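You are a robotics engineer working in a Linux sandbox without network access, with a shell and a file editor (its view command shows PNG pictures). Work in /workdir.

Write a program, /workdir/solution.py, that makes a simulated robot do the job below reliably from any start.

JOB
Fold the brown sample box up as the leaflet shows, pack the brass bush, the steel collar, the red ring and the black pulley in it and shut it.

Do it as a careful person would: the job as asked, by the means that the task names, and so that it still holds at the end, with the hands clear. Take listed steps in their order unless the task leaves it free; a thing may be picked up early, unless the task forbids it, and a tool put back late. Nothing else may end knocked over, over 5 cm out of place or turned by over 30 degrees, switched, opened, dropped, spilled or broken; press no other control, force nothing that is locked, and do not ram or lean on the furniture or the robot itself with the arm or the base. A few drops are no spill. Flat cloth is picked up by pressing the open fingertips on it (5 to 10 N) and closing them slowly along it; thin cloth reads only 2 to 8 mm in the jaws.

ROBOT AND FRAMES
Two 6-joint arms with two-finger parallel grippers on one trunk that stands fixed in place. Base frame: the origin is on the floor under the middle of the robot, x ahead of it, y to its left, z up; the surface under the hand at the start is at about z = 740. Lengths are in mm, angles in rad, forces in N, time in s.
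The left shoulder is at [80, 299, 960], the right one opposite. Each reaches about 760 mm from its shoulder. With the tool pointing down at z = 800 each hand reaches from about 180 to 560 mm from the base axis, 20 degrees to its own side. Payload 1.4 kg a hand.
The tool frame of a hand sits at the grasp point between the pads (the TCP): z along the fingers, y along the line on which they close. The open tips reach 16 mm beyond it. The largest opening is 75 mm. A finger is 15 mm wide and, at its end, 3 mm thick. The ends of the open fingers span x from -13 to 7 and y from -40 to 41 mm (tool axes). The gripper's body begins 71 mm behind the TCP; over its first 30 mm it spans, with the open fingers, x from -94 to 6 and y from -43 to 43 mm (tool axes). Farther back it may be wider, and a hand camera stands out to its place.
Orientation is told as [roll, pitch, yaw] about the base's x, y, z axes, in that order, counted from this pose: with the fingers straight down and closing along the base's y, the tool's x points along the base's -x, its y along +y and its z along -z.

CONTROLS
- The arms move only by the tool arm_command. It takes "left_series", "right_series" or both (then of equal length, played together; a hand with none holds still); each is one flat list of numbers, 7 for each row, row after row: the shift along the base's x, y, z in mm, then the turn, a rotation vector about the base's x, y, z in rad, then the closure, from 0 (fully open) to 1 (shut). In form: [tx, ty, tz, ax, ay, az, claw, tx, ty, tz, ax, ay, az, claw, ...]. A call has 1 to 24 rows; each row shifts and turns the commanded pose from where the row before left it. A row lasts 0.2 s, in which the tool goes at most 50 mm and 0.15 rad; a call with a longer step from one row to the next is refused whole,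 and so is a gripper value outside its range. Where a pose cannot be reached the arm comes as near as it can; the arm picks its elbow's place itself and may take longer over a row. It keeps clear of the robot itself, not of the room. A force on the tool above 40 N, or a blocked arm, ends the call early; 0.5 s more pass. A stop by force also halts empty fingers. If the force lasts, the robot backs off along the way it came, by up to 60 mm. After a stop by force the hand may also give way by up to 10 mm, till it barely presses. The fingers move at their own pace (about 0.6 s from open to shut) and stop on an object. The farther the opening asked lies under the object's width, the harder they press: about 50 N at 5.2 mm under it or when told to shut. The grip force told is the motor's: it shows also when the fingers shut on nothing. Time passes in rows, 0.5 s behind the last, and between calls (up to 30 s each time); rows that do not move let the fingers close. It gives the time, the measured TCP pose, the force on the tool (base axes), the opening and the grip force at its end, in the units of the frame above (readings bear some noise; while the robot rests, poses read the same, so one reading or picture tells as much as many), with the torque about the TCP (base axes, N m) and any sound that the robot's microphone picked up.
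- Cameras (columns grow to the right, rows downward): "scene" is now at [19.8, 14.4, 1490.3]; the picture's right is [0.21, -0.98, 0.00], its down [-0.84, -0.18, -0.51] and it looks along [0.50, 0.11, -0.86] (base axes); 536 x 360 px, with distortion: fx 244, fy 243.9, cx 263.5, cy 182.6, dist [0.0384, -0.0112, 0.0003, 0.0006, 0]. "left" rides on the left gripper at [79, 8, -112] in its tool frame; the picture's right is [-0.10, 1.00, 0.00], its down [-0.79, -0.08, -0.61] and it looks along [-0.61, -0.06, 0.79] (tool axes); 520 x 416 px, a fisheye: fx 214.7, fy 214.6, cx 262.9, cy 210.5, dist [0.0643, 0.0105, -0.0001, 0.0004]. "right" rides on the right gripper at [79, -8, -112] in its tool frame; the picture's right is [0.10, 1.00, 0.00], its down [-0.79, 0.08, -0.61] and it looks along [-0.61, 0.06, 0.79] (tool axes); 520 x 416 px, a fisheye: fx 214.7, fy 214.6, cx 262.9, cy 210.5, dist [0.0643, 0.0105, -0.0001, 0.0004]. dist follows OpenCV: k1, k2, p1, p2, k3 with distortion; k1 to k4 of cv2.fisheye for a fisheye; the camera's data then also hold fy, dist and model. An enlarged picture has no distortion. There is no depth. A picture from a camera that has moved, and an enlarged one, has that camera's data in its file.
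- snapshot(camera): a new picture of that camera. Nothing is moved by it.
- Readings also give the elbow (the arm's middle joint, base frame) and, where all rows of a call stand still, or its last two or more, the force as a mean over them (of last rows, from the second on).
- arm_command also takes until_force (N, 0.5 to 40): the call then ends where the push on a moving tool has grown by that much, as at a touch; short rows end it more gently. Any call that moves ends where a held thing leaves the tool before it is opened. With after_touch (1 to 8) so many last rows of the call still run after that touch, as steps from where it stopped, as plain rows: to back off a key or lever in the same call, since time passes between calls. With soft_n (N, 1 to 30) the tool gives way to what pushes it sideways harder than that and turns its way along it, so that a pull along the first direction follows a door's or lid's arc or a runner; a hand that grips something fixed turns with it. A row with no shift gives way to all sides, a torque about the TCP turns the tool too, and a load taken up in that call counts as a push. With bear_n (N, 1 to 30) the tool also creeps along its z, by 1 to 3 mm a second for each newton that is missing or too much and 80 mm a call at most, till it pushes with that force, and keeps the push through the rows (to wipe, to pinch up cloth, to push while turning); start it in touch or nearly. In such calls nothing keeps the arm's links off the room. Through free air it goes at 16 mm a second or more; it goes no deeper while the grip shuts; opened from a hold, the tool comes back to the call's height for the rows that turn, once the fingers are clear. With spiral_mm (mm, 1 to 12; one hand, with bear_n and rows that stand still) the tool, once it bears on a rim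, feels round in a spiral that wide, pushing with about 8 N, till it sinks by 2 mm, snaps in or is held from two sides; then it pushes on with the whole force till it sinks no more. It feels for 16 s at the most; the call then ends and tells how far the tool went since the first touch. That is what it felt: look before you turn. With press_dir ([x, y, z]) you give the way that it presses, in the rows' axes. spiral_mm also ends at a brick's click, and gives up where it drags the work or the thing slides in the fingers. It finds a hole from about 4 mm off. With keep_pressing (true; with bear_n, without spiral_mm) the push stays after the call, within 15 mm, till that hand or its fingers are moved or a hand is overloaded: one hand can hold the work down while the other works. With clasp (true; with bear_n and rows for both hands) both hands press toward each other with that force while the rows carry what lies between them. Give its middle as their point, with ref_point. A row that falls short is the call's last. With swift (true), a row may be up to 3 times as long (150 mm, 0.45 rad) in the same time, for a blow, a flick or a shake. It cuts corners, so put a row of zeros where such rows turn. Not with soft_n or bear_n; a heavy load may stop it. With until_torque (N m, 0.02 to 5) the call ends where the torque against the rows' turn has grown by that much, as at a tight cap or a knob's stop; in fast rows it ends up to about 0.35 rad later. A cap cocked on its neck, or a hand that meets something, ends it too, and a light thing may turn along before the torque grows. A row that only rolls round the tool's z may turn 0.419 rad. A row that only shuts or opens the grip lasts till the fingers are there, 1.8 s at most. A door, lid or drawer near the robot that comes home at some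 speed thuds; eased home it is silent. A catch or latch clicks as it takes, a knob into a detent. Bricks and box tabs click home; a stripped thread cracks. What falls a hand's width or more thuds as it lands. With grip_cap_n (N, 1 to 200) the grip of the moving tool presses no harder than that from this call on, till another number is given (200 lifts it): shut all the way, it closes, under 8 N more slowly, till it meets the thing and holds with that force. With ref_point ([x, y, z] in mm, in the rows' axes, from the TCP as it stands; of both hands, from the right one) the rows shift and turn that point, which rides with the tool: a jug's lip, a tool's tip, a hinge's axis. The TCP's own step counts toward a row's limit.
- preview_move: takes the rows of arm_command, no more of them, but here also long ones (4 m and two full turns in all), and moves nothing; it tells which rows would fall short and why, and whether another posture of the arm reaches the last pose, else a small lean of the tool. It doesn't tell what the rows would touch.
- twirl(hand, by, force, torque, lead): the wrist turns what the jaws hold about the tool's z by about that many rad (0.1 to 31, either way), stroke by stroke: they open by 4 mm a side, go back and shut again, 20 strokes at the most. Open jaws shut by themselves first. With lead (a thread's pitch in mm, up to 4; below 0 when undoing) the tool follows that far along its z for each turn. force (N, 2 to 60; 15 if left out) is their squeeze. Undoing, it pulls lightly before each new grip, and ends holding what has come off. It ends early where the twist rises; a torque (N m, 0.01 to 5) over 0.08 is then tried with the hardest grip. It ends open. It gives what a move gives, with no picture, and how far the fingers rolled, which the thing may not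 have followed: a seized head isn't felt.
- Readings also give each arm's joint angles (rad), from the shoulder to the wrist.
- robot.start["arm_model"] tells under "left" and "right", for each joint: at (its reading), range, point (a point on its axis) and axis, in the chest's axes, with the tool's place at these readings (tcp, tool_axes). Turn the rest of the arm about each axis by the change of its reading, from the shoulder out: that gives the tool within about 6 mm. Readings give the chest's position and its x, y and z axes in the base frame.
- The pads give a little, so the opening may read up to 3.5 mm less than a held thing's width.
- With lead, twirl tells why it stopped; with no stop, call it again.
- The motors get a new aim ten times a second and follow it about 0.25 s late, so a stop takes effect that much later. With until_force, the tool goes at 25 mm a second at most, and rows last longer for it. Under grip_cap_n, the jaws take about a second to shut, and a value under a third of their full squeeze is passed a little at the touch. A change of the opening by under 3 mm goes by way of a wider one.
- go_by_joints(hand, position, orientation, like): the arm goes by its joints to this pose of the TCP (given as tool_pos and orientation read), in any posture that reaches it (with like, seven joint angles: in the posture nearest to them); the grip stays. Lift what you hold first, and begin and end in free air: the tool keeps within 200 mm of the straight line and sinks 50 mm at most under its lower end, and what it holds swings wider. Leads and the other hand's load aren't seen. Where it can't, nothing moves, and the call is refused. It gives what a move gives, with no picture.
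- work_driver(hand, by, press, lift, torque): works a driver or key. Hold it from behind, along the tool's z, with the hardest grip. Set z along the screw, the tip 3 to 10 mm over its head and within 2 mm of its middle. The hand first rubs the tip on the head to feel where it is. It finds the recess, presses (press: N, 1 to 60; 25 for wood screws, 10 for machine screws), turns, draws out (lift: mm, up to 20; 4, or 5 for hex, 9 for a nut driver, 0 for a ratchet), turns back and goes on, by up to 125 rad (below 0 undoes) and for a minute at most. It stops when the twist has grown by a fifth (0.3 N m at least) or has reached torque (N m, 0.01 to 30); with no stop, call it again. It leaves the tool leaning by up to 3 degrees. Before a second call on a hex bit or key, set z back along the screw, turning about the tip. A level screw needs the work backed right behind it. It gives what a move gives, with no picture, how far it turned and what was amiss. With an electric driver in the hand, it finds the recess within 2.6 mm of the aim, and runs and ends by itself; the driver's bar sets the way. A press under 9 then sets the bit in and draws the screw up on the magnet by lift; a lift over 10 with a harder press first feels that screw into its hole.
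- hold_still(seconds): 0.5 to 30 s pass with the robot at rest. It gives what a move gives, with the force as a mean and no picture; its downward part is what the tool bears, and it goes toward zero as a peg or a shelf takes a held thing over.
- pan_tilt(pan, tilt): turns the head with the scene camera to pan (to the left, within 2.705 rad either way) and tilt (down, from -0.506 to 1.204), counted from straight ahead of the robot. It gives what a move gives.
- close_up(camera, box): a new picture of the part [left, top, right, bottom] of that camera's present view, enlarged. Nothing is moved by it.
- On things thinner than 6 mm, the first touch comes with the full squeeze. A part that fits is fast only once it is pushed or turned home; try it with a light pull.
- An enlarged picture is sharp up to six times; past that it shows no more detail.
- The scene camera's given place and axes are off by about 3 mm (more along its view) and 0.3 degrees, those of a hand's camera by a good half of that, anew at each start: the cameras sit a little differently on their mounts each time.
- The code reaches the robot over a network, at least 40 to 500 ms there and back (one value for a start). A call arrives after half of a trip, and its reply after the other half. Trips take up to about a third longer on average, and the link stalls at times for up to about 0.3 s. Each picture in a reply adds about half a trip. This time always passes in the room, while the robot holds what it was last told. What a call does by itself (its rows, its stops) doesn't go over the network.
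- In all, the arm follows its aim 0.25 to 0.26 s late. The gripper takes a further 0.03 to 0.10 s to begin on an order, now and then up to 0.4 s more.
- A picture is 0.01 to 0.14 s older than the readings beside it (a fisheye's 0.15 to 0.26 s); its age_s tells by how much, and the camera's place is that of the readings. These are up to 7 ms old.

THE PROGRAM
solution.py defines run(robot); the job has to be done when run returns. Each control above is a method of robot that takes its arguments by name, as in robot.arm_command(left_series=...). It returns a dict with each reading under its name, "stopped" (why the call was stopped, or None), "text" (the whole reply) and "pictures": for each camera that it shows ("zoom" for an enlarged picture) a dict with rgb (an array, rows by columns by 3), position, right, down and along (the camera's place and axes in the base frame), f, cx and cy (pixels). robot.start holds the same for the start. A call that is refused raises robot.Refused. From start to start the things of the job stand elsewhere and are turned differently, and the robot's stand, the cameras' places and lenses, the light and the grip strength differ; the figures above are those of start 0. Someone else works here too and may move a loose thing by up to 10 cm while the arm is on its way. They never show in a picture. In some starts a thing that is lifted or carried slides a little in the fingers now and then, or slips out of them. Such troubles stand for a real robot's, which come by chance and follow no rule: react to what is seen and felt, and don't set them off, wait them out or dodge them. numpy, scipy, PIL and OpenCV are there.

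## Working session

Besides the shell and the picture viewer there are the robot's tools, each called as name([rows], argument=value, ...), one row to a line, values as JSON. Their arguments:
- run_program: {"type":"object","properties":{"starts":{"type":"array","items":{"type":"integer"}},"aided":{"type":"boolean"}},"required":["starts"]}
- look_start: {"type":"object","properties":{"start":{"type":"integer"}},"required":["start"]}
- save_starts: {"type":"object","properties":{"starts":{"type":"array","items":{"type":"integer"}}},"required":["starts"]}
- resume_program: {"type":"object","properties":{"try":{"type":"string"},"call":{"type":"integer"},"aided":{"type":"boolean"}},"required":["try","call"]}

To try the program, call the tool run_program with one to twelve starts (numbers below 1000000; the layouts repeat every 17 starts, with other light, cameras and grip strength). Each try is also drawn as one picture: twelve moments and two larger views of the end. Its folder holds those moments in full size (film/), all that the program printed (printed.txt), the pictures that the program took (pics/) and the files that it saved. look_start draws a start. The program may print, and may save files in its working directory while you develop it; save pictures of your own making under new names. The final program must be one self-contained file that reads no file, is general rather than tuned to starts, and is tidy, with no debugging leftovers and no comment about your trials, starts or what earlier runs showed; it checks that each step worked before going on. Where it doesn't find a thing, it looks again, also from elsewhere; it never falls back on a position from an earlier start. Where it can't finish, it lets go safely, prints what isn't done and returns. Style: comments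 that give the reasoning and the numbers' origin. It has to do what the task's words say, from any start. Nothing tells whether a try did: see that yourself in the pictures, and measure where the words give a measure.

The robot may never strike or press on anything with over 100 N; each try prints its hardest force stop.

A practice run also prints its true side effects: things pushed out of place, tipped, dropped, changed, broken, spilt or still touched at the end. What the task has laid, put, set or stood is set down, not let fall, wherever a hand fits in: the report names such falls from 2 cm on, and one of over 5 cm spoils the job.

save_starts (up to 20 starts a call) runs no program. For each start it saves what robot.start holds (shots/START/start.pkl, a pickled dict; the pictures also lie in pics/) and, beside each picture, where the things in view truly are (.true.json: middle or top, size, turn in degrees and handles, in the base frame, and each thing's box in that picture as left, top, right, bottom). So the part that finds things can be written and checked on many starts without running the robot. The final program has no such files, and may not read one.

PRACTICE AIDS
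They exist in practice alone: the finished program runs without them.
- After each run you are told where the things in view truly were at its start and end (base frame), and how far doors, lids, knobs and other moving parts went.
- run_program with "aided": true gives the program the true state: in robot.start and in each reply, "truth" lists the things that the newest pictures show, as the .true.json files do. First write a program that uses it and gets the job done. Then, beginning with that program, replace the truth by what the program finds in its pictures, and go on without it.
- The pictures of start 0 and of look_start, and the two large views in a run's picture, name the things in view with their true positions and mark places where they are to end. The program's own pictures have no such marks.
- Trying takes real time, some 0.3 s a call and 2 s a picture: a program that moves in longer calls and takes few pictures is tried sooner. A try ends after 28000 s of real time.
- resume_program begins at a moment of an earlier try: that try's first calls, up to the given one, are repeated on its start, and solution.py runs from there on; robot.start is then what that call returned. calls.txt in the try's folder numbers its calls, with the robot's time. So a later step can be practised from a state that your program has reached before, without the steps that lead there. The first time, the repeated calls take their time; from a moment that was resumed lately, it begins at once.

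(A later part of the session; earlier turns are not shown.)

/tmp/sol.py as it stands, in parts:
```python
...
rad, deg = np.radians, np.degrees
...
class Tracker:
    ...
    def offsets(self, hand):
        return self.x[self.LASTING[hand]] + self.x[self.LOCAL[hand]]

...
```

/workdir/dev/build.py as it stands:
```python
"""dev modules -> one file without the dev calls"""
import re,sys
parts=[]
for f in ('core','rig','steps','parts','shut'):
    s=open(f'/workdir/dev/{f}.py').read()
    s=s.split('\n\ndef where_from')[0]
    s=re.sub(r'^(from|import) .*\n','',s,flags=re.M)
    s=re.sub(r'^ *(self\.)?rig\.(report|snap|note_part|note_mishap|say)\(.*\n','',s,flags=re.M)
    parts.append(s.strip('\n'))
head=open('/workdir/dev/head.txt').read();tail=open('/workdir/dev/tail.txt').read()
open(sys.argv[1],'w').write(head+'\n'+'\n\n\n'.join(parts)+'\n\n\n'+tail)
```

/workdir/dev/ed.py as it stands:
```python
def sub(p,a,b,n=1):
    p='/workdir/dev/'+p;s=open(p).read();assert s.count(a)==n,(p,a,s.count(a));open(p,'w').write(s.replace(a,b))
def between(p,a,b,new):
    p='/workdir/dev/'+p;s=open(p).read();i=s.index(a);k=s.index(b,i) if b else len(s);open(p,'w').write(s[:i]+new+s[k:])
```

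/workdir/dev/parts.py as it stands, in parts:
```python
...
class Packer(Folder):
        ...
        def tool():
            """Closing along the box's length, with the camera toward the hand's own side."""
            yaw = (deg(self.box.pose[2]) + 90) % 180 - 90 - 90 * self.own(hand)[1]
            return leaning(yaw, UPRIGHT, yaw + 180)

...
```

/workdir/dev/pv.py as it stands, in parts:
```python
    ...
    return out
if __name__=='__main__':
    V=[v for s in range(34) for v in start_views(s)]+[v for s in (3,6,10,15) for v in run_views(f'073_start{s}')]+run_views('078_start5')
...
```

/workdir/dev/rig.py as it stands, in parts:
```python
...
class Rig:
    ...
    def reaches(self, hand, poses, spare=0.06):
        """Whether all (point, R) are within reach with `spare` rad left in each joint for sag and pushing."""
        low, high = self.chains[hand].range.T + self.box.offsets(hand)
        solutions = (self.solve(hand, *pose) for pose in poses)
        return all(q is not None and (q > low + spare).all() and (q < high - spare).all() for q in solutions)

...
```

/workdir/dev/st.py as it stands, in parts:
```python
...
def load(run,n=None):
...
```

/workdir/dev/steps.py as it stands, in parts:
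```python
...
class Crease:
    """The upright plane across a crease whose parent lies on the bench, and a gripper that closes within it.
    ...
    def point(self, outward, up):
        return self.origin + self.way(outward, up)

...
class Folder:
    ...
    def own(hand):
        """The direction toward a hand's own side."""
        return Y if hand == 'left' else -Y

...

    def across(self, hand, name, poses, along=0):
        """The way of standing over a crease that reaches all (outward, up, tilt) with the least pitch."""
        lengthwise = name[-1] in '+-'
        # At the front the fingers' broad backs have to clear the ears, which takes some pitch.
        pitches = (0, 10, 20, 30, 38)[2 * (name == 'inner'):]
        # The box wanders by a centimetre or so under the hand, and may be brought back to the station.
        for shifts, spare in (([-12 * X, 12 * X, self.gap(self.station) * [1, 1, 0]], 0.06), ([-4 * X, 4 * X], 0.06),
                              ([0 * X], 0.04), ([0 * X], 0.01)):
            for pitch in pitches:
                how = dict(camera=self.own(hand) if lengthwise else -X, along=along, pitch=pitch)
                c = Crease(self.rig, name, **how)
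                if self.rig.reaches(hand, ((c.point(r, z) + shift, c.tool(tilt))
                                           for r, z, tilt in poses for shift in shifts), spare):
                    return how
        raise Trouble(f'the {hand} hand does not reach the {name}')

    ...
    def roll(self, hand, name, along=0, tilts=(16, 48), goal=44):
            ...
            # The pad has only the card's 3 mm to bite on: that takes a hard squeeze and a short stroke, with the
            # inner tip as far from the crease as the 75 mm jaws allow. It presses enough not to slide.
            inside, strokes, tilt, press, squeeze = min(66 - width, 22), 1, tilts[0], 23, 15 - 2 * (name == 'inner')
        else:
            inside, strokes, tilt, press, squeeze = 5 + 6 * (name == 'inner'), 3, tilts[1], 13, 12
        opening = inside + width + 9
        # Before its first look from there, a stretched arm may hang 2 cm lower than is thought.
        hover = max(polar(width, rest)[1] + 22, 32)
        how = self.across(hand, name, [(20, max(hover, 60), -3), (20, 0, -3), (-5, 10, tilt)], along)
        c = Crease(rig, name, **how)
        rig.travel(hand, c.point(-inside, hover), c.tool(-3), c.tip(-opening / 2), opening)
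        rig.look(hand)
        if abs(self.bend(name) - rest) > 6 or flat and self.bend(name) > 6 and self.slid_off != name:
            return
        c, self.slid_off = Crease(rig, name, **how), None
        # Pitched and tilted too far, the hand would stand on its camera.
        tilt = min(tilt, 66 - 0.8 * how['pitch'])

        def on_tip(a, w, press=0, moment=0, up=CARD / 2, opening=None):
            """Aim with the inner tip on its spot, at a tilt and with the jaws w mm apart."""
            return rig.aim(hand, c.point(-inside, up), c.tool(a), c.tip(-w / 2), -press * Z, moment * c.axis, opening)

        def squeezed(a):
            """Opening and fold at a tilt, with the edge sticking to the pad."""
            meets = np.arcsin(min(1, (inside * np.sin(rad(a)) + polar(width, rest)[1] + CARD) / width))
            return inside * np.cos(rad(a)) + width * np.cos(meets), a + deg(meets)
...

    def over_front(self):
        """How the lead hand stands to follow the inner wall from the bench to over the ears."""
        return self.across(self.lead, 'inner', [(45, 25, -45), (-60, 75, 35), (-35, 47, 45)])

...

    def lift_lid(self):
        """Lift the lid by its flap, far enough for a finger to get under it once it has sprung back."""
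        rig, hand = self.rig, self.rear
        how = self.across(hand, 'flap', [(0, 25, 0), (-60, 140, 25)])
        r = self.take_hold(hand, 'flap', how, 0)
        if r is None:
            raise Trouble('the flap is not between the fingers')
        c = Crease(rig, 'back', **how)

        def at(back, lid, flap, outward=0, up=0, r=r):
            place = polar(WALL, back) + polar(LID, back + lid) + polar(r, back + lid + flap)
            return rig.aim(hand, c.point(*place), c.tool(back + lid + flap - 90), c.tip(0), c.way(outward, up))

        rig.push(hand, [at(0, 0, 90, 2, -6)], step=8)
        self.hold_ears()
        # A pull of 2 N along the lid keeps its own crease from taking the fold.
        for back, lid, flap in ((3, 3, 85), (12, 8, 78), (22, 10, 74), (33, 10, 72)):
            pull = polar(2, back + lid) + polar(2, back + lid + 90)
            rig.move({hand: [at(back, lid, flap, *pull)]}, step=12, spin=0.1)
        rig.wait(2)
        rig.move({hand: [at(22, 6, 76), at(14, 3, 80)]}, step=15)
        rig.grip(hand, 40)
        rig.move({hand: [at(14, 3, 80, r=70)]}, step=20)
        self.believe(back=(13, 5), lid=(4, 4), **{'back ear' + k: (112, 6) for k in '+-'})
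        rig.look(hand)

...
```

```bash
cd /workdir; cp dev/solution_098.py solution.py; sed -n '/== sides/,$p' runs/099_start244/log.txt | grep -v "part \|!! [0-9]* \(brass\|steel\|red\|black\)\|ground\|gripped\| set " | cut -c1-200 | tail -40; cat dev/st.py
```

```text
  look right 1.00 #560 t909 box 423,136,180 (true 419,142,181 z1 tilt0) fr=90(90) to=77(79) in=104(100) s+=88(89) fe+=90(90) be+=76(76) w+=80(79) s-=90(89) fe-=89(90) be-=73(76) w-=80(79)
    566 shut flap w60.2 g6 F [-0.1 -1.7 19.9] M [-0.3  0.2  0.6] 
    568 held flap w37.2 g14 F [-0.1 -1.1 21.1] M [ 3.5 -0.5  0.6] fl=23.2
  look right 1.00 #572 t930 box 422,144,180 (true 417,150,181 z1 tilt0) fr=90(90) to=75(79) in=104(100) fl=10(10) s+=88(89) fe+=90(90) be+=76(76) w+=80(79) s-=90(89) fe-=89(90) be-=73(76) w-=80(79)
  look right 1.00 #574 t933 box 422,145,180 (true 417,150,181 z1 tilt0) fr=90(90) to=76(79) in=105(100) fl=10(10) s+=88(89) fe+=90(90) be+=76(76) w+=79(79) s-=90(89) fe-=89(90) be-=73(76) w-=80(79)
    580 shut flap w37.4 g10 F [ 0.  -1.3 11.7] M [ 2.2  0.3 -0.1] fl=10.6
    582 held flap w35.3 g7 F [-2.3 -0.9 11.6] M [ 1.2 -0.8 -0.9] fl=61.0
    586 shut flap w32.6 g6 F [-0.7 -1.2 11.8] M [ 2.6 -0.1  0. ] fl=32.7
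    588 held flap w3.1 g12 F [-0.3  0.4  9.9] M [2.1 1.  0.3] fl=132.6
  look right 1.00 #592 t965 box 420,143,180 (true 416,147,181 z2 tilt0) fr=89(90) to=75(79) in=105(100) fl=75(74) s+=88(89) fe+=90(90) be+=75(76) w+=78(79) s-=90(89) fe-=89(90) be-=73(76) w-=80(79)
  !! 592 == back
  look right 1.00 #594 t967 box 420,143,180 (true 416,147,181 z2 tilt0) fr=89(90) to=75(79) in=105(100) fl=75(74) s+=88(89) fe+=90(90) be+=75(76) w+=79(79) s-=90(89) fe-=89(90) be-=73(76) w-=80(79)
    597 caught flap w3.4 g2 F [-0.6 -0.2  1. ] M [0.6 0.2 0. ] fl=88.1
    598 pinched flap w2.2 g53 F [1.2 1.2 0.4] M [0.2 0.9 0. ] fl=89.9
  look left 0.97 #601 t979 box 422,142,180 (true 415,144,181 z1 tilt0) fr=89(90) to=75(79) in=105(100) fl=76(90) s+=88(89) fe+=90(90) be+=75(76) w+=79(79) s-=90(89) fe-=89(90) be-=73(76) w-=80(79)
  look right 0.99 #616 t1001 box 421,141,180 (true 414,143,182 z1 tilt0) fr=89(90) to=75(79) in=105(100) ba=10(11) fl=75(74) s+=88(89) fe+=90(90) be+=113(132) w+=80(79) s-=90(89) fe-=89(90) be-=111(12
    627 up lid w0.0 g40 F [-4.2 -1.9 -0.4] M [ 0.2 -0.1  0.2] be+=89.0 s+=88.6 ba=83.3 li=9.8 fl=73.6 be-=89.0 s-=88.7
  look scene 0.99 #631 t1027 box 418,140,181 (true 413,145,182 z1 tilt0) fr=92(90) to=73(79) in=106(100) ba=36(36) fl=75(74) s+=87(89) fe+=90(90) be+=85(84) w+=79(79) s-=90(89) fe-=89(90) be-=85(84) w
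  look scene 0.98 #635 t1036 box 393,8,182 (true 389,13,183 z1 tilt0) fr=89(90) to=67(79) in=104(100) ba=26(26) fl=73(74) s+=86(89) fe+=85(90) be+=84(81) w+=79(79) s-=89(89) fe-=84(90) be-=85(81) w-=8
  !! 635 == fill
  look left 0.93 #648 t1056 box 392,8,182 (true 389,13,183 z1 tilt0) fr=88(90) to=57(79) in=104(100) ba=27(26) fl=72(74) s+=89(89) fe+=85(90) be+=84(81) w+=79(79) s-=89(89) fe-=85(90) be-=85(81) w-=81
  look left 0.99 #670 t1093 box 393,8,182 (true 389,13,183 z1 tilt0) fr=89(90) to=56(79) in=105(100) ba=26(26) fl=72(74) s+=88(89) fe+=85(90) be+=84(81) w+=79(79) s-=90(89) fe-=85(90) be-=85(81) w-=82
  look right 0.98 #693 t1130 box 393,8,182 (true 389,13,183 z1 tilt0) fr=89(90) to=60(79) in=114(100) ba=25(26) fl=73(74) s+=89(89) fe+=85(90) be+=82(81) w+=79(79) s-=90(89) fe-=85(90) be-=83(81) w-=8
  look right 0.96 #715 t1165 box 393,8,182 (true 389,13,183 z1 tilt0) fr=89(90) to=59(79) in=114(100) ba=25(26) fl=73(74) s+=89(89) fe+=85(90) be+=82(81) w+=79(79) s-=90(89) fe-=85(90) be-=83(81) w-=8
  look left 0.99 #727 t1185 box 393,8,182 (true 389,13,183 z1 tilt0) fr=88(90) to=59(79) in=113(100) ba=25(26) fl=72(74) s+=89(89) fe+=85(90) be+=82(81) w+=79(79) s-=90(89) fe-=85(90) be-=83(81) w-=82
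  !! 728 == shut
  look right 0.97 #730 t1192 box 393,9,183 (true 389,13,183 z1 tilt0) fr=89(90) to=58(79) in=114(100) ba=25(26) fl=71(74) s+=89(89) fe+=85(90) be+=82(81) w+=80(79) s-=89(89) fe-=85(90) be-=83(81) w-=8
  look left 0.98 #732 t1196 box 392,8,183 (true 389,13,183 z1 tilt0) fr=89(90) to=58(79) in=113(100) ba=25(27) fl=71(74) s+=89(89) fe+=85(90) be+=82(81) w+=81(79) s-=89(89) fe-=86(90) be-=83(81) w-=81
    735 pinched front w8.6 g52 F [-0.6  0.7  0.5] M [-1.1 -0.1 -0.6] s+=88.6 fe+=89.7 fr=89.7 to=78.6 in=101.7 s-=88.7
  look right 0.93 #741 t1213 box 391,8,183 (true 389,11,183 z1 tilt0) fr=89(90) to=58(78) in=113(102) ba=90(90) li=25(25) fl=71(73) s+=89(89) fe+=85(90) be+=90(90) w+=80(79) s-=89(89) fe-=86(90) be-=9
    742 astride lid w55.4 g1 F [ 0.3 -0.4  1.4] M [0.1 0.3 0.5] be+=90.0 s+=88.7 w+=94.3 ba=90.5 li=28.7 fl=73.3 s-=88.7
  look left 0.99 #747 t1223 box 394,6,182 (true 390,10,183 z1 tilt0) fr=89(90) to=58(78) in=113(101) ba=90(90) li=35(34) fl=71(73) s+=89(89) fe+=85(90) be+=90(90) w+=108(92) s-=91(89) fe-=86(90) be-=9
    750 far wing 2.5 lid w55.4 g1 F [-1.2 -2.1  1.5] M [ 0.2 -0.1  0.1] be+=90.0 s+=88.7 w+=91.5 ba=90.5 li=34.2 fl=73.3 w-=98.8 be-=90.0 s-=88.7
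    751 far wing 1.2 lid w55.4 g1 F [-3.1 -2.7  1.8] M [ 0.  -0.5 -0.4] be+=90.0 s+=88.7 w+=91.5 ba=90.5 li=34.4 fl=73.3 w-=99.0 be-=90.0 s-=88.7
    752 wings in 61 lid w55.4 g1 F [-2.8 -3.1  2.6] M [ 0.3 -0.3 -0.6] be+=90.0 s+=88.7 w+=90.7 ba=90.5 li=59.4 fl=73.3 w-=88.6 be-=90.0 s-=88.7
  look left 1.00 #754 t1235 box 393,10,181 (true 391,12,182 z1 tilt0) fr=90(90) to=59(78) in=116(101) ba=90(90) li=59(58) fl=71(73) s+=90(89) fe+=85(90) be+=90(90) w+=89(86) s-=91(89) fe-=86(90) be-=9
  look left 0.99 #761 t1245 box 393,9,181 (true 391,12,182 z1 tilt0) fr=89(90) to=59(78) in=116(101) ba=90(89) li=78(79) fl=92(95) s+=90(89) fe+=84(90) be+=90(90) w+=89(87) s-=91(89) fe-=86(90) be-=90
    764 pressed 93 lid w74.9 g0 F [ 0.2 -0.3  8.2] M [-0.1 -3.  -0.3] be+=90.0 s+=89.5 w+=87.8 ba=90.5 li=92.2 fl=88.2 w-=87.8 s-=89.5
  look left 1.00 #766 t1253 box 392,9,182 (true 391,12,182 z1 tilt0) fr=89(90) to=59(78) in=116(101) ba=90(90) li=89(92) fl=89(88) s+=91(90) fe+=84(90) be+=90(90) w+=89(88) s-=91(90) fe-=85(90) be-=90
END #767 t1258 box 392,9,182 (true 391,12,182 z1 tilt0) fr=89(90) to=59(78) in=116(101) ba=90(90) li=89(92) fl=89(88) s+=91(90) fe+=84(90) be+=90(90) w+=89(88) s-=91(90) fe-=85(90) be-=90(90) w-=89(88
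"""load a logged state as an offline rig"""
import sys,pickle,numpy as np
sys.path.insert(0,'/workdir/dev')
from shut import *
np.set_printoptions(precision=1,suppress=True,linewidth=200)
def load(run,n=None):
    f=open(f'/workdir/runs/{run}/state.pkl','rb');d=None
    while True:
        try: key,blob=pickle.load(f)
        except Exception: break
        d=pickle.loads(blob)
        if n is not None and d['n']>=n: break
    g=Rig.__new__(Rig);g.__dict__.update(d);j=Job(g);j.__dict__.update(d['job']);j.rig=g;j.box=g.box
    return g,j
```

```bash
cd /workdir; cmp solution.py dev/solution_098.py && echo same; grep -E "side\+|look|TROUBLE|==" runs/099_start244/log.txt | grep -v "part " | awk '/== sides/{f=1} f' | grep -n "" | sed -n 1,60p | grep -E "side\+|s\+=|TROUBLE|==" | cut -c1-130 | head -24; tail -12 runs/098_start244/calls.txt
```

```text
same
1:  !! 3 == sides
12:    100 shut side+ w58.8 g0 F [-0.9 -0.4 18. ] M [-0.4 -5.4 -0.3] 
13:    102 held side+ w6.7 g0 F [ 2.3  0.5 15.5] M [-0.1 -1.  -0.1] s+=4.5
14:  look left 0.99 #106 t160 box 435,131,176 (true 428,132,178 z2 tilt0) s+=4(4)
15:  look left 0.97 #108 t162 box 434,131,177 (true 428,132,178 z2 tilt0) s+=4(4)
16:    114 shut side+ w61.9 g1 F [-3.4  0.5 15. ] M [-1.7 -6.  -0.2] s+=4.5
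17:    116 held side+ w57.1 g10 F [-1.8 -0.5 21.6] M [-0.6 -7.1 -0.4] s+=29.5
18:  look left 0.99 #120 t179 box 435,131,176 (true 429,132,177 z1 tilt0) s+=11(11)
19:  !! 120 TROUBLE Trouble('the left hand does not reach the side+') @ sides:205 stand_up:200 roll:243 across:207
20:  look scene 0.94 #132 t193 box 435,129,177 (true 429,132,177 z1 tilt0) s+=11(11)
21:  look left 0.98 #132 t193 box 435,129,177 (true 429,132,177 z1 tilt0) s+=11(11)
22:  look right 0.97 #132 t193 box 435,129,177 (true 429,132,177 z1 tilt0) s+=10(11)
23:  !! 132 == sides
24:  look left 0.98 #134 t198 box 435,129,177 (true 429,132,177 z1 tilt0) s+=10(11)
25:  look right 0.98 #135 t198 box 435,128,177 (true 429,132,177 z1 tilt0) s+=10(11)
26:  look left 0.99 #139 t204 box 419,131,178 (true 415,135,179 z2 tilt0) s+=11(11)
27:  look left 1.00 #141 t206 box 419,133,180 (true 414,136,181 z2 tilt0) s+=12(11)
28:  look scene 0.94 #144 t211 box 419,133,181 (true 414,136,181 z2 tilt0) s+=12(11)
29:  look left 0.98 #146 t216 box 420,133,181 (true 414,136,181 z2 tilt0) s+=12(11)
30:    152 shut side+ w43.4 g11 F [-1.4  0.5 14. ] M [-0.3 -4.1 -0.1] s+=8.8
31:    154 held side+ w43.4 g11 F [-1.3  0.6 12.3] M [-0.7 -3.7 -0.9] s+=47.2
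32:    158 shut side+ w43.2 g13 F [-1.   0.7 14.5] M [-0.7 -4.2  0.2] s+=19.1
33:    160 held side+ w41.5 g12 F [-0.4  0.1 13.4] M [-0.3 -3.1 -0.2] s+=59.2
34:    164 shut side+ w20.4 g6 F [ 1.3 -0.6 11.2] M [-0.8 -2.7  0.5] s+=62.0
135 188.8 s snapshot
136 190.0 s arm_command
137 190.8 s arm_command
138 192.4 s arm_command
139 193.2 s arm_command
140 194.2 s arm_command
141 195.8 s arm_command
142 197.6 s arm_command
143 199.4 s arm_command
144 199.8 s snapshot
145 200.2 s snapshot
146 200.6 s snapshot
```

```bash
cd /workdir/dev; cat > /tmp/t.py <<'EOF'
from st import *
for run,n in (('099_start244',120),('099_start244',146),('097_start236',100)):
    g,j=load(run,n);h=j.lead
    print(run,n,'edge',j.edge,'station',j.station,'pose',j.box.pose,'offs',deg(j.box.offsets(h)))
    x0=j.box.x.copy()
    for x in (405,415,425,435,445):
        j.box.x[0]=x;j.box.x[1]=132;j.box.x[2]=np.pi
        out=[]
        for pitch in (0,10,20,30,38):
            c=Crease(g,'side+',j.own(h),25,pitch)
            best=max([t for t in range(10,60,2) if g.reaches(h,[(c.point(-5,10),c.tool(t))],0.02)],default=0)
            hov=g.reaches(h,[(c.point(20,60),c.tool(-3)),(c.point(20,0),c.tool(-3))],0.02)
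            out.append((pitch,best,int(hov),int(66-.8*pitch)))
        print(x,out)
EOF
PYTHONPATH=.:$PYTHONPATH python3 /tmp/t.py
```

```text
099_start244 120 edge 304.0 station [419.  132.    3.1] pose [435.  131.5   3.1] offs [ 0.6 -0.6  1.7 -4.2  0.9 -0.9]
405 [(0, 40, 1, 66), (10, 44, 1, 58), (20, 46, 1, 50), (30, 48, 1, 42), (38, 52, 1, 35)]
415 [(0, 38, 1, 66), (10, 42, 1, 58), (20, 44, 1, 50), (30, 48, 1, 42), (38, 50, 1, 35)]
425 [(0, 38, 1, 66), (10, 40, 1, 58), (20, 44, 1, 50), (30, 46, 1, 42), (38, 48, 1, 35)]
435 [(0, 36, 1, 66), (10, 38, 1, 58), (20, 42, 1, 50), (30, 44, 1, 42), (38, 46, 1, 35)]
445 [(0, 34, 1, 66), (10, 38, 1, 58), (20, 40, 1, 50), (30, 42, 1, 42), (38, 44, 1, 35)]
099_start244 146 edge 304.0 station [419.  132.    3.1] pose [419.8 133.3   3.2] offs [ 1.  -0.9  1.3 -4.   0.8 -0.4]
405 [(0, 40, 1, 66), (10, 44, 1, 58), (20, 46, 1, 50), (30, 50, 1, 42), (38, 52, 1, 35)]
415 [(0, 40, 1, 66), (10, 42, 1, 58), (20, 44, 1, 50), (30, 48, 1, 42), (38, 50, 1, 35)]
425 [(0, 38, 1, 66), (10, 40, 1, 58), (20, 44, 1, 50), (30, 46, 1, 42), (38, 48, 1, 35)]
435 [(0, 36, 1, 66), (10, 38, 1, 58), (20, 42, 1, 50), (30, 44, 1, 42), (38, 46, 1, 35)]
445 [(0, 34, 1, 66), (10, 38, 1, 58), (20, 40, 1, 50), (30, 42, 1, 42), (38, 44, 1, 35)]
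097_start236 100 edge 302.0 station [417.  132.    3.1] pose [418.4 136.3   3.2] offs [ 0.3 -0.1  0.6 -2.4 -0.5  1.7]
405 [(0, 42, 1, 66), (10, 44, 1, 58), (20, 48, 1, 50), (30, 50, 1, 42), (38, 52, 1, 35)]
415 [(0, 40, 1, 66), (10, 44, 1, 58), (20, 46, 1, 50), (30, 48, 1, 42), (38, 50, 1, 35)]
425 [(0, 38, 1, 66), (10, 42, 1, 58), (20, 44, 1, 50), (30, 46, 1, 42), (38, 48, 1, 35)]
435 [(0, 36, 1, 66), (10, 40, 1, 58), (20, 42, 1, 50), (30, 46, 1, 42), (38, 48, 1, 35)]
445 [(0, 36, 1, 66), (10, 38, 1, 58), (20, 40, 1, 50), (30, 44, 1, 42), (38, 46, 1, 35)]
```

```bash
cd /workdir/dev; for f in steps parts; do cp $f.py ${f}_098.bak; done
cat > /tmp/e.py <<'EOF'
from ed import *
sub('steps.py', '''    def across(self, hand, name, poses, along=0):
        """The way of standing over a crease that reaches all (outward, up, tilt) with the least pitch."""
''', '''    def across(self, hand, name, poses, along=0, steepest=lambda pitch: 90):
        """The way of standing over a crease that reaches all (outward, up, tilt) with the least pitch.
        A tilt counts only up to the steepest that is going to be used at that pitch."""
''')
sub('steps.py', '''((c.point(r, z) + shift, c.tool(tilt))
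''', '''((c.point(r, z) + shift, c.tool(min(tilt, steepest(pitch))))
''')
sub('steps.py', '''        how = self.across(hand, name, [(20, max(hover, 60), -3), (20, 0, -3), (-5, 10, tilt)], along)
''', '''
        def steepest(pitch):
            """Pitched and tilted too far, the hand would stand on its camera."""
            return 66 - 0.8 * pitch

        how = self.across(hand, name, [(20, max(hover, 60), -3), (20, 0, -3), (-5, 10, tilt)], along, steepest)
''')
sub('steps.py', '''        # Pitched and tilted too far, the hand would stand on its camera.
        tilt = min(tilt, 66 - 0.8 * how['pitch'])
''', '''        tilt = min(tilt, steepest(how['pitch']))
''')
EOF
PYTHONPATH=.:$PYTHONPATH python3 /tmp/e.py
cat > /tmp/t.py <<'EOF'
from st import *
import glob,collections
from multiprocessing import Pool
runs=[r.split('/')[-1] for p in ('091','094','097','099') for r in glob.glob(f'/workdir/runs/{p}_start*')]
def one(run):
    try: g,j=load(run,420)
    except Exception as e: return []
    out=[]
    side=j.own(j.lead)[1]
    for edge in (200,304):
      for dx,dy in ((-22,0),(0,0),(22,0),(15,-15),(15,15)):
        xs=max(edge+115,388);j.station[0]=xs
        def put(xs): j.box.x[0]=xs+dx;j.box.x[1]=side*(132+dy);j.box.x[2]=j.station[2]
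        put(xs)
        def t(tag,f):
            try: p=f()['pitch']
            except Trouble: p='X'
            out.append((tag,edge,dx,dy,p,run))
        st=lambda p:66-.8*p
        for nm,h,al in (('side'+j.near,j.lead,25),('side'+j.far,j.lead,25),('wing'+j.near,j.rear,0),('wing'+j.far,j.rear,0),('flap',j.rear,30)):
            tag=nm.replace(j.near,'N').replace(j.far,'F')
            t('roll '+tag,lambda:j.across(h,nm,[(20,60,-3),(20,0,-3),(-5,10,48)],al,st))
            def ov():
                for nearer in (0,15,30,45):
                    try: return j.across(h,nm,[(25,60,0),(nearer-15,15,49)],al)
                    except Trouble:
                        if nearer==45 or nm[-1]!=j.near: raise
            t('over '+tag,ov)
        for xs2,k in ((max(edge+88,388),''),):
            j.station[0]=xs2;put(xs2)
            t('over_front'+k,j.over_front)
            t('roll inner'+k,lambda:j.across(j.lead,'inner',[(20,60,-3),(20,0,-3),(-5,10,40)],0,st))
            t('lock'+k,lambda:j.across(j.lead,'front',[(75,70,-30),(10,55,-30),(-3,5,0)]))
        j.station[0]=xs;put(xs)
        t('lift_lid',lambda:j.across(j.rear,'flap',[(0,25,0),(-60,140,25)]))
    return out
if __name__=='__main__':
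    with Pool(4) as p: res=sum(p.map(one,runs),[])
    T=collections.defaultdict(collections.Counter)
    for tag,edge,dx,dy,p,run in res: T[tag,edge][p]+=1
    for k in sorted(T): print(k,dict(T[k]))
    X=collections.Counter((tag,edge,dx,dy) for tag,edge,dx,dy,p,run in res if p=='X');print(X, len(runs))
EOF
nproc; time OMP_NUM_THREADS=1 PYTHONPATH=.:$PYTHONPATH timeout 500 python3 /tmp/t.py
```

```text
2
('lift_lid', 200) {10: 86, 20: 79}
('lift_lid', 304) {20: 164, 10: 1}
('lock', 200) {0: 165}
('lock', 304) {0: 165}
('over flap', 200) {10: 113, 20: 52}
('over flap', 304) {10: 55, 20: 110}
('over sideF', 200) {0: 165}
('over sideF', 304) {0: 66, 20: 48, 10: 51}
('over sideN', 200) {10: 6, 20: 21, 30: 54, 38: 84}
('over sideN', 304) {30: 14, 38: 151}
('over wingF', 200) {0: 63, 10: 102}
('over wingF', 304) {10: 33, 20: 66, 30: 66}
('over wingN', 200) {30: 76, 38: 79, 20: 10}
('over wingN', 304) {38: 163, 30: 2}
('over_front', 200) {20: 165}
('over_front', 304) {20: 165}
('roll flap', 200) {10: 161, 20: 4}
('roll flap', 304) {10: 114, 20: 51}
('roll inner', 200) {20: 165}
('roll inner', 304) {20: 165}
('roll sideF', 200) {0: 163, 10: 2}
('roll sideF', 304) {0: 33, 10: 39, 20: 78, 30: 15}
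('roll sideN', 200) {0: 6, 10: 25, 20: 59, 30: 75}
('roll sideN', 304) {20: 7, 30: 155, 38: 3}
('roll wingF', 200) {0: 30, 10: 69, 20: 66}
('roll wingF', 304) {20: 66, 30: 99}
('roll wingN', 200) {20: 56, 30: 109}
('roll wingN', 304) {30: 163, 38: 2}
Counter() 33
real	2m5.580s
user	4m2.753s
sys	0m0.231s
```

```bash
cd /workdir; python3 dev/build.py solution.py; python3 dev/lint.py solution.py; awk 'length>120' solution.py; diff dev/solution_098.py solution.py; cp solution.py dev/solution_100.py
```

```text
never used run
undefined set()
unused globals set()
952,953c952,954
<     def across(self, hand, name, poses, along=0):
<         """The way of standing over a crease that reaches all (outward, up, tilt) with the least pitch."""
---
>     def across(self, hand, name, poses, along=0, steepest=lambda pitch: 90):
>         """The way of standing over a crease that reaches all (outward, up, tilt) with the least pitch.
>         A tilt counts only up to the steepest that is going to be used at that pitch."""
963c964
<                 if self.rig.reaches(hand, ((c.point(r, z) + shift, c.tool(tilt))
---
>                 if self.rig.reaches(hand, ((c.point(r, z) + shift, c.tool(min(tilt, steepest(pitch))))
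1002c1003,1008
<         how = self.across(hand, name, [(20, max(hover, 60), -3), (20, 0, -3), (-5, 10, tilt)], along)
---
> 
>         def steepest(pitch):
>             """Pitched and tilted too far, the hand would stand on its camera."""
>             return 66 - 0.8 * pitch
> 
>         how = self.across(hand, name, [(20, max(hover, 60), -3), (20, 0, -3), (-5, 10, tilt)], along, steepest)
1009,1010c1015
<         # Pitched and tilted too far, the hand would stand on its camera.
<         tilt = min(tilt, 66 - 0.8 * how['pitch'])
---
>         tilt = min(tilt, steepest(how['pitch']))
```

run_program(starts=[256,257,258,259,260,261,262,263,264,265,266,267])

```text
start 256: the program ran to its end; ended at 1156 s after 685 calls; force stops 1, the hardest at 40 N; side effects: none; picture: runs/100_start256/film.png
truly, at the start (base frame, mm): brown sample box middle [422.0, 85.0, 741.0], turned 154.0 degrees; brass bush middle [466.0, 335.0, 750.0], turned 19.0 degrees; brown sample box inside top [421.0, 84.0, 743.0], turned 154.0 degrees; steel collar middle [650.0, -270.0, 748.0], turned -135.0 degrees; red ring middle [504.0, -323.0, 749.0], turned 139.0 degrees; black pulley middle [615.0, 423.0, 749.0], turned 102.0 degrees; brown sample box right side middle [318.0, 135.0, 741.0], turned to 0.0 degrees (shut 90.0, open 0.0); brown sample box right front ear middle [362.0, 227.0, 741.0], turned to -0.0 degrees (shut 90.0, open 0.0); brown sample box front wall middle [466.0, 176.0, 741.0], turned to -0.0 degrees (shut 90.0, open 0.0); brown sample box wall top middle [478.0, 201.0, 741.0], turned to -0.0 degrees (shut 90.0, open 0.0); brown sample box inner wall middle [489.0, 225.0, 741.0], turned to -0.0 degrees (shut 90.0, open 0.0); brown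 sample box right back ear middle [275.0, 45.0, 741.0], turned to 0.0 degrees (shut 90.0, open 0.0); brown sample box back wall middle [378.0, -6.0, 741.0], turned to -0.0 degrees (shut 90.0, open 0.0); brown sample box left side middle [526.0, 35.0, 741.0], turned to 0.0 degrees (shut 90.0, open 0.0); brown sample box left front ear middle [571.0, 127.0, 741.0], turned to -0.0 degrees (shut 90.0, open 0.0); brown sample box right lid wing middle [241.0, -49.0, 741.0], turned to 0.0 degrees (shut 90.0, open 0.0)
truly, at the end (base frame, mm): brown sample box inside top [394.0, 5.0, 743.0], turned 179.0 degrees; brown sample box wall top middle [395.0, 80.0, 790.0], turned to 79.5 degrees (shut 90.0, open 0.0); brown sample box front wall middle [395.0, 83.0, 766.0], turned to 89.5 degrees (shut 90.0, open 0.0); brown sample box inner wall middle [395.0, 76.0, 767.0], turned to 99.5 degrees (shut 90.0, open 0.0); brown sample box back wall middle [392.0, -70.0, 766.0], turned to 90.5 degrees (shut 90.0, open 0.0); brown sample box right side middle [302.0, 8.0, 766.0], turned to 89.5 degrees (shut 90.0, open 0.0); brown sample box right lid wing middle [306.0, 6.0, 768.0], turned to 87.8 degrees (shut 90.0, open 0.0); brown sample box lid middle [394.0, 2.0, 786.0], turned to 92.2 degrees (shut 90.0, open 0.0); brown sample box left side middle [485.0, 4.0, 766.0], turned to 89.5 degrees (shut 90.0, open 0.0)
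truly, parts that move: brown sample box right side turns from 90 (shut) to 0 (open) degrees: 0 at the start, 0 to 134.9 on the way, 89.5 at the end; brown sample box right front ear turns from 90 (shut) to 0 (open) degrees: -0 at the start, -1.6 to 137.6 on the way, 89.6 at the end; brown sample box front wall turns from 90 (shut) to 0 (open) degrees: -0 at the start, -0.3 to 93.3 on the way, 89.5 at the end; brown sample box wall top turns from 90 (shut) to 0 (open) degrees: -0 at the start, -0.2 to 97.4 on the way, 79.5 at the end; brown sample box inner wall turns from 90 (shut) to 0 (open) degrees: -0 at the start, -0 to 110.3 on the way, 99.5 at the end; brown sample box right back ear turns from 90 (shut) to 0 (open) degrees: 0 at the start, -1.6 to 136.3 on the way, 90.3 at the end; brown sample box back wall turns from 90 (shut) to 0 (open) degrees: -0 at the start, -2.9 to 90.5 on the way, 90.5 at the end; brown sample box left side turns from 90 (shut) to 0 (open) degrees: 0 at the start, 0 to 138.5 on the way, 89.5 at the end
The box is folded, packed and shut.

start 257: the program ran to its end; ended at 1238 s after 649 calls; force stops 0; side effects: none; picture: runs/100_start257/film.png
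truly, at the start (base frame, mm): brown sample box middle [332.0, 170.0, 741.0], turned 169.0 degrees; brass bush middle [294.0, 462.0, 750.0], turned -58.0 degrees; brown sample box inside top [332.0, 168.0, 743.0], turned 169.0 degrees; steel collar middle [545.0, -202.0, 748.0], turned 109.0 degrees; red ring middle [296.0, -292.0, 749.0], turned 160.0 degrees; black pulley middle [521.0, 478.0, 749.0], turned -53.0 degrees; brown sample box front wall middle [352.0, 269.0, 741.0], turned to -0.0 degrees (shut 90.0, open 0.0); brown sample box right front ear middle [239.0, 294.0, 741.0], turned to -0.0 degrees (shut 90.0, open 0.0); brown sample box wall top middle [358.0, 296.0, 741.0], turned to -0.0 degrees (shut 90.0, open 0.0); brown sample box inner wall middle [363.0, 322.0, 741.0], turned to 0.0 degrees (shut 90.0, open 0.0); brown sample box right side middle [219.0, 193.0, 741.0], turned to 0.0 degrees (shut 90.0, open 0.0); brown sample box left front ear middle [466.0, 248.0, 741.0], turned to -0.0 degrees (shut 90.0, open 0.0); brown sample box left side middle [446.0, 147.0, 741.0], turned to 0.0 degrees (shut 90.0, open 0.0); brown sample box back wall middle [312.0, 71.0, 741.0], turned to -0.0 degrees (shut 90.0, open 0.0); brown sample box right back ear middle [199.0, 95.0, 741.0], turned to 0.0 degrees (shut 90.0, open 0.0); brown sample box lid flap middle [275.0, -111.0, 741.0], turned to 0.0 degrees (shut 90.0, open 0.0)
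truly, at the end (base frame, mm): brown sample box middle [401.0, 19.0, 741.0], turned 179.0 degrees; brown sample box wall top middle [403.0, 92.0, 790.0], turned to 78.7 degrees (shut 90.0, open 0.0); brown sample box front wall middle [403.0, 96.0, 766.0], turned to 89.5 degrees (shut 90.0, open 0.0); brown sample box inner wall middle [403.0, 89.0, 767.0], turned to 100.3 degrees (shut 90.0, open 0.0); brown sample box back wall middle [400.0, -58.0, 766.0], turned to 90.5 degrees (shut 90.0, open 0.0); brown sample box right side middle [310.0, 21.0, 766.0], turned to 89.5 degrees (shut 90.0, open 0.0); brown sample box right lid wing middle [314.0, 18.0, 768.0], turned to 87.8 degrees (shut 90.0, open 0.0); brown sample box lid middle [401.0, 14.0, 786.0], turned to 92.1 degrees (shut 90.0, open 0.0); box leaflet middle [649.0, 167.0, 873.0], turned -90.0 degrees; brown sample box left side middle [493.0, 17.0, 766.0], turned to 89.5 degrees (shut 90.0, open 0.0); stores carton middle [733.0, -312.0, 787.0], turned -87.0 degrees
truly, parts that move: brown sample box front wall turns from 90 (shut) to 0 (open) degrees: -0 at the start, -0.1 to 92.1 on the way, 89.5 at the end; brown sample box right front ear turns from 90 (shut) to 0 (open) degrees: -0 at the start, -6.7 to 136.6 on the way, 89.7 at the end; brown sample box wall top turns from 90 (shut) to 0 (open) degrees: -0 at the start, -0.3 to 92.6 on the way, 78.7 at the end; brown sample box inner wall turns from 90 (shut) to 0 (open) degrees: 0 at the start, 0 to 108.4 on the way, 100.3 at the end; brown sample box right side turns from 90 (shut) to 0 (open) degrees: 0 at the start, 0 to 139.3 on the way, 89.5 at the end; brown sample box left front ear turns from 90 (shut) to 0 (open) degrees: -0 at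 the start, -4.1 to 136.5 on the way, 89.6 at the end; brown sample box left side turns from 90 (shut) to 0 (open) degrees: 0 at the start, 0 to 137.5 on the way, 89.5 at the end; brown sample box back wall turns from 90 (shut) to 0 (open) degrees: -0 at the start, -2.7 to 90.5 on the way, 90.5 at the end
The box is folded, packed and shut.

start 258: the program ran to its end; ended at 1172 s after 716 calls; force stops 0; side effects: none; picture: runs/100_start258/film.png
truly, at the start (base frame, mm): brown sample box middle [319.0, 78.0, 741.0], turned 155.0 degrees; brass bush middle [469.0, 347.0, 750.0], turned -89.0 degrees; brown sample box inside top [319.0, 76.0, 743.0], turned 155.0 degrees; steel collar middle [480.0, -337.0, 748.0], turned 39.0 degrees; red ring middle [453.0, -105.0, 749.0], turned -9.0 degrees; black pulley middle [241.0, 291.0, 749.0], turned 36.0 degrees; brown sample box wall top middle [374.0, 193.0, 741.0], turned to -0.0 degrees (shut 90.0, open 0.0); brown sample box front wall middle [362.0, 169.0, 741.0], turned to -0.0 degrees (shut 90.0, open 0.0); brown sample box inner wall middle [386.0, 218.0, 741.0], turned to -0.0 degrees (shut 90.0, open 0.0); brown sample box right front ear middle [259.0, 220.0, 741.0], turned to -0.0 degrees (shut 90.0, open 0.0); brown sample box right side middle [215.0, 127.0, 741.0], turned to 0.0 degrees (shut 90.0, open 0.0); brown sample box left front ear middle [468.0, 121.0, 741.0], turned to -0.0 degrees (shut 90.0, open 0.0); brown sample box left side middle [424.0, 28.0, 741.0], turned to 0.0 degrees (shut 90.0, open 0.0); brown sample box back wall middle [276.0, -13.0, 741.0], turned to -0.0 degrees (shut 90.0, open 0.0); brown sample box right back ear middle [172.0, 36.0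, 741.0], turned to 0.0 degrees (shut 90.0, open 0.0); brown sample box left back ear middle [381.0, -62.0, 741.0], turned to 0.0 degrees (shut 90.0, open 0.0)
truly, at the end (base frame, mm): brown sample box inside top [393.0, 13.0, 743.0], turned 177.0 degrees; brown sample box wall top middle [397.0, 88.0, 790.0], turned to 80.2 degrees (shut 90.0, open 0.0); brown sample box front wall middle [397.0, 92.0, 766.0], turned to 89.5 degrees (shut 90.0, open 0.0); brown sample box inner wall middle [396.0, 85.0, 767.0], turned to 98.9 degrees (shut 90.0, open 0.0); brown sample box back wall middle [389.0, -61.0, 766.0], turned to 90.5 degrees (shut 90.0, open 0.0); brown sample box right side middle [301.0, 19.0, 766.0], turned to 89.5 degrees (shut 90.0, open 0.0); brown sample box right lid wing middle [305.0, 17.0, 768.0], turned to 87.8 degrees (shut 90.0, open 0.0); brown sample box lid middle [393.0, 10.0, 786.0], turned to 92.1 degrees (shut 90.0, open 0.0); brown sample box left side middle [485.0, 11.0, 766.0], turned to 89.5 degrees (shut 90.0, open 0.0)
truly, parts that move: brown sample box wall top turns from 90 (shut) to 0 (open) degrees: -0 at the start, -0.2 to 97 on the way, 80.2 at the end; brown sample box front wall turns from 90 (shut) to 0 (open) degrees: -0 at the start, -0.7 to 92.4 on the way, 89.5 at the end; brown sample box inner wall turns from 90 (shut) to 0 (open) degrees: -0 at the start, -0 to 108.8 on the way, 98.9 at the end; brown sample box right front ear turns from 90 (shut) to 0 (open) degrees: -0 at the start, -6.8 to 137.7 on the way, 89.6 at the end; brown sample box right side turns from 90 (shut) to 0 (open) degrees: 0 at the start, 0 to 139.5 on the way, 89.5 at the end; brown sample box left front ear turns from 90 (shut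) to 0 (open) degrees: -0 at the start, -8.2 to 133 on the way, 89.6 at the end; brown sample box left side turns from 90 (shut) to 0 (open) degrees: 0 at the start, 0 to 140.1 on the way, 89.5 at the end; brown sample box back wall turns from 90 (shut) to 0 (open) degrees: -0 at the start, -1.9 to 90.6 on the way, 90.5 at the end
The box is folded, packed and shut.

start 259: the program ran to its end; ended at 1160 s after 644 calls; force stops 0; side effects: none; picture: runs/100_start259/film.png
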